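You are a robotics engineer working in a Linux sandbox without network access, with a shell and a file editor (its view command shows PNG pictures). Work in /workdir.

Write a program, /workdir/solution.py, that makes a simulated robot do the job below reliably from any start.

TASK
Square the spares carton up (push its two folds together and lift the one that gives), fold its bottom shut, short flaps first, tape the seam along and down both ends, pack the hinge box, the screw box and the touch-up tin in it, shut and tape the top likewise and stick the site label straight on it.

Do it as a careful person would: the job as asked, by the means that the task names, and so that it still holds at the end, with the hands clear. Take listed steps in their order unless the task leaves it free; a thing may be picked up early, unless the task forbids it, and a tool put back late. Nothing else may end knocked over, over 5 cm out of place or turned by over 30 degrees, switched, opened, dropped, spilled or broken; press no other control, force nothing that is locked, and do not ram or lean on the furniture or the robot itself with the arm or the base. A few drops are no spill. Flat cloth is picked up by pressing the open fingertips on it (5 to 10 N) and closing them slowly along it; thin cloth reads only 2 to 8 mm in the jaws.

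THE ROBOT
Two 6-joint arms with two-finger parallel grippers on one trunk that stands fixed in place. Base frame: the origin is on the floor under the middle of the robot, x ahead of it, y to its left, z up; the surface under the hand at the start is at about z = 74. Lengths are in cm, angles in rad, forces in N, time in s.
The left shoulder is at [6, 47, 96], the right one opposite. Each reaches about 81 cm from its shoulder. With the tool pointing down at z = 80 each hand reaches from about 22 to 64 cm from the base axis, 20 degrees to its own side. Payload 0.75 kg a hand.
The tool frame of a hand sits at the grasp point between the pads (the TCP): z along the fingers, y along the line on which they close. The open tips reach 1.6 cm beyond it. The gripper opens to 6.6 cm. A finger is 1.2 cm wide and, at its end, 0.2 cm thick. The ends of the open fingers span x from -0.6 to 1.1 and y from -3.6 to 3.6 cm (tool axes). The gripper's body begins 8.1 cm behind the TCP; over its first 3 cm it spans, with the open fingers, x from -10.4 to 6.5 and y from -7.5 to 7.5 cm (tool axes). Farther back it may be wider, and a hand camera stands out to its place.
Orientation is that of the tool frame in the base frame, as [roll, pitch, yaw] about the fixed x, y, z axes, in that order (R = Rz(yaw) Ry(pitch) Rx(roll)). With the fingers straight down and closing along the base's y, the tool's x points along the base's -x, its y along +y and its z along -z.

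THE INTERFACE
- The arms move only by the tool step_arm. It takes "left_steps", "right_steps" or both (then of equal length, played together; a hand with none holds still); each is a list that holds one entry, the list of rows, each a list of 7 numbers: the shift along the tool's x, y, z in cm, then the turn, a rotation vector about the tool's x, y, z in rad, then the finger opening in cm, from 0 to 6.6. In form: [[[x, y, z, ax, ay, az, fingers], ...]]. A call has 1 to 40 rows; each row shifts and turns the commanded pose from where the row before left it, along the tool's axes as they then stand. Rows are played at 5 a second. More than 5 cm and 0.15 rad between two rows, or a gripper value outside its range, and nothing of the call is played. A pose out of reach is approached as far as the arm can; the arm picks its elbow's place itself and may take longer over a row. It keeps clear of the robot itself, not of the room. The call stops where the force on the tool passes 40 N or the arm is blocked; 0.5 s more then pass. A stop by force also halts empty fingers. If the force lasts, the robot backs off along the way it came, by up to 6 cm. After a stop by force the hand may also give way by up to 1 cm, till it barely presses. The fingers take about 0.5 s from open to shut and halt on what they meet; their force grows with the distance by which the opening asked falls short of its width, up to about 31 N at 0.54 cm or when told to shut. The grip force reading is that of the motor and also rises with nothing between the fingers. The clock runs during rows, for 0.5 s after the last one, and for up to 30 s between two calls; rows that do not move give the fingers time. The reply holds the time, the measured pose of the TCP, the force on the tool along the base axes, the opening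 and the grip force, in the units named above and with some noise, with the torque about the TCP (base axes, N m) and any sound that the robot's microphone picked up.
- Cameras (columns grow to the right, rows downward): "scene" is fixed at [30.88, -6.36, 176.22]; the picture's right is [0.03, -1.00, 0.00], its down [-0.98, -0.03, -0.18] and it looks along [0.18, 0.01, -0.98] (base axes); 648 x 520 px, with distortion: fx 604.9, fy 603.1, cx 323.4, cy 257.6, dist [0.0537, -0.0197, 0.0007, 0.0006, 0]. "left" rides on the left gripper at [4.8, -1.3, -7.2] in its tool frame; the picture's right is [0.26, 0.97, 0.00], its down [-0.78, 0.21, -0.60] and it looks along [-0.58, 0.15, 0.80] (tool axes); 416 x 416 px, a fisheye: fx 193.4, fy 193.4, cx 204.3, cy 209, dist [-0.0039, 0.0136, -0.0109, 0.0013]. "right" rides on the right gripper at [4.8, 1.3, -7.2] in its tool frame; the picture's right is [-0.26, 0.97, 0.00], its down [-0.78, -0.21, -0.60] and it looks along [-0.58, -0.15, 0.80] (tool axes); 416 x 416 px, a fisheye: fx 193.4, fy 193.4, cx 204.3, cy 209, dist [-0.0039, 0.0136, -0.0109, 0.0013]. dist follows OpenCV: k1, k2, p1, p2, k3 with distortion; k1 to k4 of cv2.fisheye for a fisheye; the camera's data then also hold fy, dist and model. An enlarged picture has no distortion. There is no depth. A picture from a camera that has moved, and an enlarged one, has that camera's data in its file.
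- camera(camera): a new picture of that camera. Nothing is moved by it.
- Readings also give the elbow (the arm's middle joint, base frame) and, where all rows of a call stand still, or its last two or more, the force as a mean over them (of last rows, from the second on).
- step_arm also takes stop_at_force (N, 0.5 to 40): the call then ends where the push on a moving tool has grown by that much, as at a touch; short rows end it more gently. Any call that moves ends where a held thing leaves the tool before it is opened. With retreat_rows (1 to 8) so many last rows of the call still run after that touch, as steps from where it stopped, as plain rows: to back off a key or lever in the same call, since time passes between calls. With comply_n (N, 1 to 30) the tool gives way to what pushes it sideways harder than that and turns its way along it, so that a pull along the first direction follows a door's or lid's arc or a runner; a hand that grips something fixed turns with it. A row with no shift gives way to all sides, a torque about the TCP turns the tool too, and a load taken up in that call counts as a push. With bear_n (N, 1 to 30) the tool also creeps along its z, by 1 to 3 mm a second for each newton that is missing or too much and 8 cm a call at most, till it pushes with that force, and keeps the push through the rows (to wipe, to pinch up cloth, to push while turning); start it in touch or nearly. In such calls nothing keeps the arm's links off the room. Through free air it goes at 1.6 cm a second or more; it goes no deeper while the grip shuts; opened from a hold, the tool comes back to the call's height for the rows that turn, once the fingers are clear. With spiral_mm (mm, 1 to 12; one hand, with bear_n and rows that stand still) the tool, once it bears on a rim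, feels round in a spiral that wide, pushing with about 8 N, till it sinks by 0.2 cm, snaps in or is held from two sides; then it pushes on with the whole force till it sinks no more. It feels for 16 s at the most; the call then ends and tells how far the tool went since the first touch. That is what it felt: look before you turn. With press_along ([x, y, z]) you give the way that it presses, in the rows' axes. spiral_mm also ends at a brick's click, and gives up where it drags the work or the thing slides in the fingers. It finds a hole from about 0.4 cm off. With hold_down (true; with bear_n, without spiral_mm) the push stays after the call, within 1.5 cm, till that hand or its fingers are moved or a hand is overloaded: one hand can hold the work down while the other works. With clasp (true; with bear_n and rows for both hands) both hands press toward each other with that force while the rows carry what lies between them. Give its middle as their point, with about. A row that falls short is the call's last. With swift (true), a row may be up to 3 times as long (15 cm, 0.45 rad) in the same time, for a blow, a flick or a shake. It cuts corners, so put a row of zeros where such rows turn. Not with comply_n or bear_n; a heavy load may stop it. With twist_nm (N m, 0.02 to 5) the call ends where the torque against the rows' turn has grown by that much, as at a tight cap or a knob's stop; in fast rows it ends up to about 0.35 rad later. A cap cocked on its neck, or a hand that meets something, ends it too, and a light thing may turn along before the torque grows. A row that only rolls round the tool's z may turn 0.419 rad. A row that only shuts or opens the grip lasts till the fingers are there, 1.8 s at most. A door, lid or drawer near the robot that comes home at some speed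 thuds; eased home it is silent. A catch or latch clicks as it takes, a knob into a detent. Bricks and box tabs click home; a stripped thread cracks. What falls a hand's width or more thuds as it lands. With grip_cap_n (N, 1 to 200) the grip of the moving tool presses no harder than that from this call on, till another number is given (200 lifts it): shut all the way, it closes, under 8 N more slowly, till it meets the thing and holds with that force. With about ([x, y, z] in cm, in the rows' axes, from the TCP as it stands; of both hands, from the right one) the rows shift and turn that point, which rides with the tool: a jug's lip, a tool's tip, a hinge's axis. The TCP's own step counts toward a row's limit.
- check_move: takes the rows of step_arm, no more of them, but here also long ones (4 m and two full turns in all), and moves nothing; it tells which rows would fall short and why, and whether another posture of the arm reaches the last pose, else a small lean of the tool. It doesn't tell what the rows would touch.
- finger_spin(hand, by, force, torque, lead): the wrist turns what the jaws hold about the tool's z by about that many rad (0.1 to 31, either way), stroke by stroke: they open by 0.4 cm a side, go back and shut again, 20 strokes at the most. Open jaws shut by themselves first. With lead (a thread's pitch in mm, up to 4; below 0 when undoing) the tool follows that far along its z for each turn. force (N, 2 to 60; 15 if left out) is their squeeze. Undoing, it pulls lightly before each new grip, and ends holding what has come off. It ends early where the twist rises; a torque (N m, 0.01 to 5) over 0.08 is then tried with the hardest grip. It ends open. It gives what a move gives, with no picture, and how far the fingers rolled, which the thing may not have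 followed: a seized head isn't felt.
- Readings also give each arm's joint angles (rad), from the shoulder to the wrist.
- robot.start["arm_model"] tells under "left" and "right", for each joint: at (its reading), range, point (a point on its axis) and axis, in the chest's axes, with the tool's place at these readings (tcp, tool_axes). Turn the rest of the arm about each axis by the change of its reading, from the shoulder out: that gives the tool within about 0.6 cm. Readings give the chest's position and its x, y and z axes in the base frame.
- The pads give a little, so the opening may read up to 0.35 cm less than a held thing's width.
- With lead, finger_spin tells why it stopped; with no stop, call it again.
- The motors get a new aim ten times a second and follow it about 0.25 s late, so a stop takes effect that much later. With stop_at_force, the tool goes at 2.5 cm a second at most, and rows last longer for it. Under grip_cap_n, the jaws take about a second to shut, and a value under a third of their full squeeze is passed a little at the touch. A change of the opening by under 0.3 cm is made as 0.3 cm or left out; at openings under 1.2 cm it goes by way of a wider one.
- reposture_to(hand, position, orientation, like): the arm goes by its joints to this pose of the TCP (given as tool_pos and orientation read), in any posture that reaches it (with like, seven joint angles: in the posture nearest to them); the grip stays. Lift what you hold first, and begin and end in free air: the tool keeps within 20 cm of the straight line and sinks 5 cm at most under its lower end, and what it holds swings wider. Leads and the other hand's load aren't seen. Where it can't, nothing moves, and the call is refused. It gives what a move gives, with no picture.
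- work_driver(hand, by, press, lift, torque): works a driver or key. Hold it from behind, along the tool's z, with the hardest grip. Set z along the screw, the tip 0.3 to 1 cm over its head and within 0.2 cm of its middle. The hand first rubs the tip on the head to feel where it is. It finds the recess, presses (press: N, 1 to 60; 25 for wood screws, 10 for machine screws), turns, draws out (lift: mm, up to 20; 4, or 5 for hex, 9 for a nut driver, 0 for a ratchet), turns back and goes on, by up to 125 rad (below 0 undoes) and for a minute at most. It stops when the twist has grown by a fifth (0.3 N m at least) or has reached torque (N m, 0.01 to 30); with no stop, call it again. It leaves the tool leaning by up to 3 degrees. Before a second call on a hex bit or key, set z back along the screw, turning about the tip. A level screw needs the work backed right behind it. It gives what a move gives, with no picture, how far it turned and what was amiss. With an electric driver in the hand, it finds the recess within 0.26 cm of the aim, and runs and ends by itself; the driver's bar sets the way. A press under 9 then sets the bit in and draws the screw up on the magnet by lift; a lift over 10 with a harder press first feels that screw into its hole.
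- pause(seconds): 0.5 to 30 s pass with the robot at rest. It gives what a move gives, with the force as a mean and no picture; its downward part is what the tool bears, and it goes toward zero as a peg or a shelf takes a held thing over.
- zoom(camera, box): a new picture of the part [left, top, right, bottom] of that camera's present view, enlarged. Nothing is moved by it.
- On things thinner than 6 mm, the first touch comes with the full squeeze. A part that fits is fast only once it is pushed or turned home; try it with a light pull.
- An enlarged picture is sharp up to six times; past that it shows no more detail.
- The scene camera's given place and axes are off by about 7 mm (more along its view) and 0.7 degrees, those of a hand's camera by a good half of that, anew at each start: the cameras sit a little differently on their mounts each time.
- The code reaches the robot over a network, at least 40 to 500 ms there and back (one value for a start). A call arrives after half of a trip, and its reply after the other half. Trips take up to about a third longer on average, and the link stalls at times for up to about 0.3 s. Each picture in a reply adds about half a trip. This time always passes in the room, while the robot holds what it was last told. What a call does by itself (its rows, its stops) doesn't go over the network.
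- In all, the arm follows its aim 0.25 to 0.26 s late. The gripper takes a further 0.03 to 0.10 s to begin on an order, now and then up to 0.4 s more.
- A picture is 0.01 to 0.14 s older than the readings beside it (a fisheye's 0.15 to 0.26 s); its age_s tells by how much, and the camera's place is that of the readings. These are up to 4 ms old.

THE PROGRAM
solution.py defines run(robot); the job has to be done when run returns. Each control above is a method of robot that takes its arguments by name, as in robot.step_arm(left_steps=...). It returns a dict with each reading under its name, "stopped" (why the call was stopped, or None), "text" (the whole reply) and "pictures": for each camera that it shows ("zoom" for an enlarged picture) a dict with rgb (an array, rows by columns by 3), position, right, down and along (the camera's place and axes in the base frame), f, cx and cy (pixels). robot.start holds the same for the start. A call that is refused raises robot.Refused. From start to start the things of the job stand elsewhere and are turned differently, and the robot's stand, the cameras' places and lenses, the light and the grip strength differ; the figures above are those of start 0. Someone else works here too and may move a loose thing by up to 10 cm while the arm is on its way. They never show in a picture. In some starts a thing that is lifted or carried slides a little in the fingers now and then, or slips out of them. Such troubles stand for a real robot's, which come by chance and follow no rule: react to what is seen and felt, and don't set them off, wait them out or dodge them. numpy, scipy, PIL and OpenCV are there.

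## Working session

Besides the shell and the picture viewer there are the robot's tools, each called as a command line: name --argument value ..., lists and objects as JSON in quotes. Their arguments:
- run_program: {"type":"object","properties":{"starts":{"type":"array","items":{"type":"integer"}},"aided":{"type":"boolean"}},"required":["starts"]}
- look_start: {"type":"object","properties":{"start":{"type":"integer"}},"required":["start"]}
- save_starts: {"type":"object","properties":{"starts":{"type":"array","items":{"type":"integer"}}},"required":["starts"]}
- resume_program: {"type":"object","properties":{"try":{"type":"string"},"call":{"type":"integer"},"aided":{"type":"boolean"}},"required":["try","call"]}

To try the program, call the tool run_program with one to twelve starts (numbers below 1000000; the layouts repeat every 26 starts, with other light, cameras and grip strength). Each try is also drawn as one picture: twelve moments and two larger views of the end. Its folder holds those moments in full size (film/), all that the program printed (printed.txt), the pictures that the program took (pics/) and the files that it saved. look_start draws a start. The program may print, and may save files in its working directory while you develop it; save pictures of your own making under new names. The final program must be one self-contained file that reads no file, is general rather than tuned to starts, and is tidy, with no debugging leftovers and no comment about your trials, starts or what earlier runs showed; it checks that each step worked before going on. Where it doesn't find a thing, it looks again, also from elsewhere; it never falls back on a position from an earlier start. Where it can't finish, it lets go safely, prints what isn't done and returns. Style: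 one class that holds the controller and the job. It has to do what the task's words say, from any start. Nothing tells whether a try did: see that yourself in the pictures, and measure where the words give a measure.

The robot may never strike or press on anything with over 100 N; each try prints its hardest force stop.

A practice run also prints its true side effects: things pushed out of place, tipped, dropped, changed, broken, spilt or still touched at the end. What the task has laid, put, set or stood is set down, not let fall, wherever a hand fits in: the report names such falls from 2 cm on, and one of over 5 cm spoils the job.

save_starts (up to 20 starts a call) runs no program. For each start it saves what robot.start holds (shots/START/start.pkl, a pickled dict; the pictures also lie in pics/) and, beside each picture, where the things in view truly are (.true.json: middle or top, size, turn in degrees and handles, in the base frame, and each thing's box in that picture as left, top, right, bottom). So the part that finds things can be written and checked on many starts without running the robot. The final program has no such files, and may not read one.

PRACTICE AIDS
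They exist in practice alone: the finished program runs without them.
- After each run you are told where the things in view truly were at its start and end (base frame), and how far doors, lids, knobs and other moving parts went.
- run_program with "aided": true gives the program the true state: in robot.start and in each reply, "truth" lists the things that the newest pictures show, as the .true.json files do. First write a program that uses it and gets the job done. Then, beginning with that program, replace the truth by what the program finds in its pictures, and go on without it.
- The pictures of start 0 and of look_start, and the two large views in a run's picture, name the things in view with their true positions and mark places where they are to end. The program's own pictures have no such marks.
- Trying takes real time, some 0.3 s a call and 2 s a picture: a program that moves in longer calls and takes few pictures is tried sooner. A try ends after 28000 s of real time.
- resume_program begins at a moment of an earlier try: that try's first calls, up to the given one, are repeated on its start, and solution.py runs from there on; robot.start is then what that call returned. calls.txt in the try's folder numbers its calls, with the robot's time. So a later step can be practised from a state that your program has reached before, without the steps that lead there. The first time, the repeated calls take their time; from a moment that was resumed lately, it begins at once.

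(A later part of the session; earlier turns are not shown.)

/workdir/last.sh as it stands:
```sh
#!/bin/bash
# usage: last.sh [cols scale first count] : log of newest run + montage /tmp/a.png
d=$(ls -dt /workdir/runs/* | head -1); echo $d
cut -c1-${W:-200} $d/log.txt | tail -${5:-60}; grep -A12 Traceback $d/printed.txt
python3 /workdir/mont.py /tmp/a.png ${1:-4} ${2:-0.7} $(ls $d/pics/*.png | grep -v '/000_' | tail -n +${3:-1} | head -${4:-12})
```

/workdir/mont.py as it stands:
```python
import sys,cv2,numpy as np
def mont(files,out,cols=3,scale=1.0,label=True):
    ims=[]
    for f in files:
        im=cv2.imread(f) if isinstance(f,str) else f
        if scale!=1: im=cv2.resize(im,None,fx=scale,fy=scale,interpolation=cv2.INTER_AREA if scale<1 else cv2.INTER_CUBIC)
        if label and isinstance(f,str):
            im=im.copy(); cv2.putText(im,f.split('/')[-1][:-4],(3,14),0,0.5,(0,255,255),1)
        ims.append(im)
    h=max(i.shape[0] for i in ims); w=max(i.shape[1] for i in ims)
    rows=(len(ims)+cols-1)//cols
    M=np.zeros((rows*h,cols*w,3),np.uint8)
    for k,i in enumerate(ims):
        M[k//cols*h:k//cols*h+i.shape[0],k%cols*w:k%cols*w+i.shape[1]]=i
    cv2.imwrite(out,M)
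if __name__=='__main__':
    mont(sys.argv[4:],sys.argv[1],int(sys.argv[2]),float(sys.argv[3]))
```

resume_program --try "053_start26" --call 215 --aided true

```text
start 26: the program ran to its end; ended at 365 s after 19 calls; force stops 1, the hardest at 40 N; side effects: site label feed is still touched; site label is still touched; picture: runs/055_start26/film.png
truly, at the start (base frame, cm): spares carton middle [50.0, -11.5, 74.2], turned -90.0 degrees; hinge box middle [45.9, 22.0, 75.8], turned -91.0 degrees; spares carton inside top [45.5, -11.5, 82.8], turned -90.0 degrees; screw box middle [46.3, 9.3, 75.9], turned -115.0 degrees; touch-up tin middle [33.6, 8.6, 76.0], turned -113.0 degrees; site label middle [60.5, 13.0, 81.5], turned -90.0 degrees; spares carton back bottom flap middle [40.6, -28.5, 75.2], turned to 0.0 degrees (shut 90.0, open 0.0); spares carton back wall middle [50.0, -28.5, 75.2], turned to 178.0 degrees (shut 90.0, open 0.0); spares carton front bottom flap middle [40.6, -11.5, 74.2], turned to 0.0 degrees (shut 90.0, open 0.0); spares carton left bottom flap middle [41.0, -8.0, 74.9], turned to 0.0 degrees (shut 90.0, open 0.0); spares carton left wall middle [50.0, -8.0, 74.9], turned to 2.0 degrees (shut 90.0, open 0.0); spares carton back top flap middle [59.4, -28.5, 75.2], turned to 0.0 degrees (shut 90.0, open 0.0); spares carton front top flap middle [59.4, -11.5, 74.2], turned to 0.0 degrees (shut 90.0, open 0.0); spares carton left top flap middle [59.0, -8.0, 74.9], turned to 0.0 degrees (shut 90.0, open 0.0); label feeder middle [63.1, 13.0, 77.7], turned -90.0 degrees; red tape gun middle [50.9, -53.3, 76.9], turned 5.0 degrees
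truly, at the end (base frame, cm): spares carton middle [43.9, -19.1, 87.6], turned -6.0 degrees; hinge box middle [53.9, 36.2, 75.8], turned -90.0 degrees; spares carton inside top [44.8, -10.5, 92.1], turned -6.0 degrees; screw box middle [43.2, 39.1, 75.9], turned -115.0 degrees; site label middle [48.1, 15.2, 81.8], turned -93.0 degrees; label feeder middle [50.7, 15.0, 77.7], turned -93.0 degrees; spares carton front bottom flap middle [44.4, -14.8, 92.7], turned to 90.2 degrees (shut 90.0, open 0.0); spares carton front top flap middle [43.9, -19.0, 78.3], turned to 1.1 degrees (shut 90.0, open 0.0); spares carton left bottom flap middle [37.3, -9.8, 92.3], turned to 90.0 degrees (shut 90.0, open 0.0); spares carton left wall middle [33.0, -9.2, 87.6], turned to 87.8 degrees (shut 90.0, open 0.0); spares carton left top flap middle [33.5, -9.3, 78.7], turned to 5.9 degrees (shut 90.0, open 0.0); spares carton back top flap middle [46.3, -1.9, 78.3], turned to 0.6 degrees (shut 90.0, open 0.0); spares carton right bottom flap middle [53.0, -11.2, 92.3], turned to 90.0 degrees (shut 90.0, open 0.0); spares carton back wall middle [46.3, -1.9, 87.6], turned to 92.2 degrees (shut 90.0, open 0.0); spares carton back bottom flap middle [45.9, -6.2, 92.7], turned to 90.3 degrees (shut 90.0, open 0.0); spares carton right wall middle [57.3, -11.7, 87.6], turned to 87.8 degrees (shut 90.0, open 0.0)
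truly, parts that move: spares carton back bottom flap turns from 90 (shut) to 0 (open) degrees: 0 at the start, 0 to 90.3 on the way, 90.3 at the end; spares carton back wall turns from 90 (shut) to 0 (open) degrees: 178 at the start, 92.2 to 178 on the way, 92.2 at the end; spares carton front bottom flap turns from 90 (shut) to 0 (open) degrees: 0 at the start, 0 to 90.2 on the way, 90.2 at the end; spares carton left bottom flap turns from 90 (shut) to 0 (open) degrees: 0 at the start, 0 to 90 on the way, 90 at the end; spares carton left wall turns from 90 (shut) to 0 (open) degrees: 2 at the start, 2 to 87.8 on the way, 87.8 at the end; spares carton back top flap turns from 90 (shut) to 0 (open) degrees: 0 at the start, 0 to 0.6 on the way, 0.6 at the end; spares carton front top flap turns from 90 (shut) to 0 (open) degrees: 0 at the start, 0 to 1.1 on the way, 1.1 at the end; spares carton left top flap turns from 90 (shut) to 0 (open) degrees: 0 at the start, 0 to 5.9 on the way, 5.9 at the end
```

```bash
cd /workdir; cat dev/e41.py
```

```text
def run(robot):
    b=Exp(robot).setup('/workdir/runs/053_start26/f2.pkl')
    b.zoom_at([72,-22,82],22); b.zoom_at([61,13,80],18)
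    def grab(x,z=81.5,p=20): return pose([x,13,z],frame_zy(X*math.cos(rad(p))-Z*math.sin(rad(p)),Z*UP))
    UP=1
    b.solids['carton']=solid(rim(44.7,-10.5,84,83.4),[24.8,17.8,19])
    b.travel('left',back(grab(55.9),7),3); b.pic('left'); b.log(b.things['site label'],b.q['left'])
    b.move(left=grab(55.9),speed=5); b.st('at','l'); b.pic('left')
    b.grip('left',0,3); b.st('shut','l'); b.pic('left'); b.save('l0')
    for d,z in ((2,0.5),(5,1),(9,2),(13,4),(13,10)):
        b.move(left=grab(55.9-d,81.5+z),speed=5); b.st(f'pull {d}','l'); b.zoom_at([55,13,82],26); b.log(b.things['site label'])
    b.pic('left'); b.save('l1')
```

```bash
cd /workdir; ./last.sh 4 0.7 0 12; ls runs/055_start26/pics | head -40
```

```text
/workdir/runs/055_start26
{'name': 'site label', 'centre': [60.5, 13.0, 81.5], 'size': [7.6, 11.4, 0.0], 'yaw': -90.0, 'tilt': 0, 'foot_top_z': [81.4, 81.6], 'call': 219} [ 0.95  0.71  1.8  -1.87  0.92  0.92]
[220] at L p[55.7 12.9 81.4] e[-0.2 -0.1 -0.1] F[-4.  3.  2.] w2.99
  tight  left {'feeder': -2.5}
[222] shut L p[56.1 12.8 82.2] e[ 0.2 -0.2  0.7] F[-8.  4.  8.] w0.61
  tight  left {'feeder': -1.9}
saved l0 call 223
[224] pull 2 L p[54.4 13.6 82.2] e[0.5 0.6 0.2] F[ 13.  -8. -10.] w0.59
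  tight  left {'feeder': -1.0}
{'name': 'site label', 'centre': [58.9, 13.7, 81.7], 'size': [7.6, 11.4, 0.0], 'yaw': -92.0, 'tilt': 0, 'foot_top_z': [81.5, 81.9], 'call': 225}
[226] pull 5 L p[51.8 14.3 82.3] e[ 0.9  1.3 -0.2] F[ 13.  -6. -12.] w0.59
  tight  left {'feeder': 1.9}
{'name': 'site label', 'centre': [56.3, 14.4, 81.7], 'size': [7.6, 11.4, 0.0], 'yaw': -93.0, 'tilt': 0, 'foot_top_z': [81.5, 81.9], 'call': 227}
[228] pull 9 L p[47.4 14.6 82.2] e[ 0.5  1.6 -1.3] F[ 11.  -6. -19.] w0.6
{'name': 'site label', 'centre': [51.9, 14.7, 81.7], 'size': [7.6, 11.4, 0.0], 'yaw': -93.0, 'tilt': 0, 'foot_top_z': [81.5, 81.9], 'call': 229}
[230] pull 13 L p[43.5 15.  82.2] e[ 0.6  2.  -3.3] F[ 18. -15. -29.] w0.62
{'name': 'site label', 'centre': [48.1, 15.1, 81.8], 'size': [7.6, 11.4, 0.0], 'yaw': -92.0, 'tilt': 0, 'foot_top_z': [81.5, 82.0], 'call': 231}
  NOTE 232 stopped in row 3 (left hand): the force on the tool passed its limit at 40 N (the readings are from after the stop); the commanded pose is now the measured one
[232] pull 13 L p[43.4 15.1 82.3] e[0. 0. 0.] F[-2.  0. -2.] w0.61
{'name': 'site label', 'centre': [48.1, 15.2, 81.8], 'size': [7.6, 11.4, 0.0], 'yaw': -93.0, 'tilt': 0, 'foot_top_z': [81.5, 82.0], 'call': 233}
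saved l1 call 234
268_zoom.json
268_zoom.png
269_zoom.json
269_zoom.png
271_left.json
271_left.png
273_left.json
273_left.png
275_left.json
275_left.png
277_zoom.json
277_zoom.png
280_zoom.json
280_zoom.png
282_zoom.json
282_zoom.png
284_zoom.json
284_zoom.png
286_zoom.json
286_zoom.png
287_left.json
287_left.png
```

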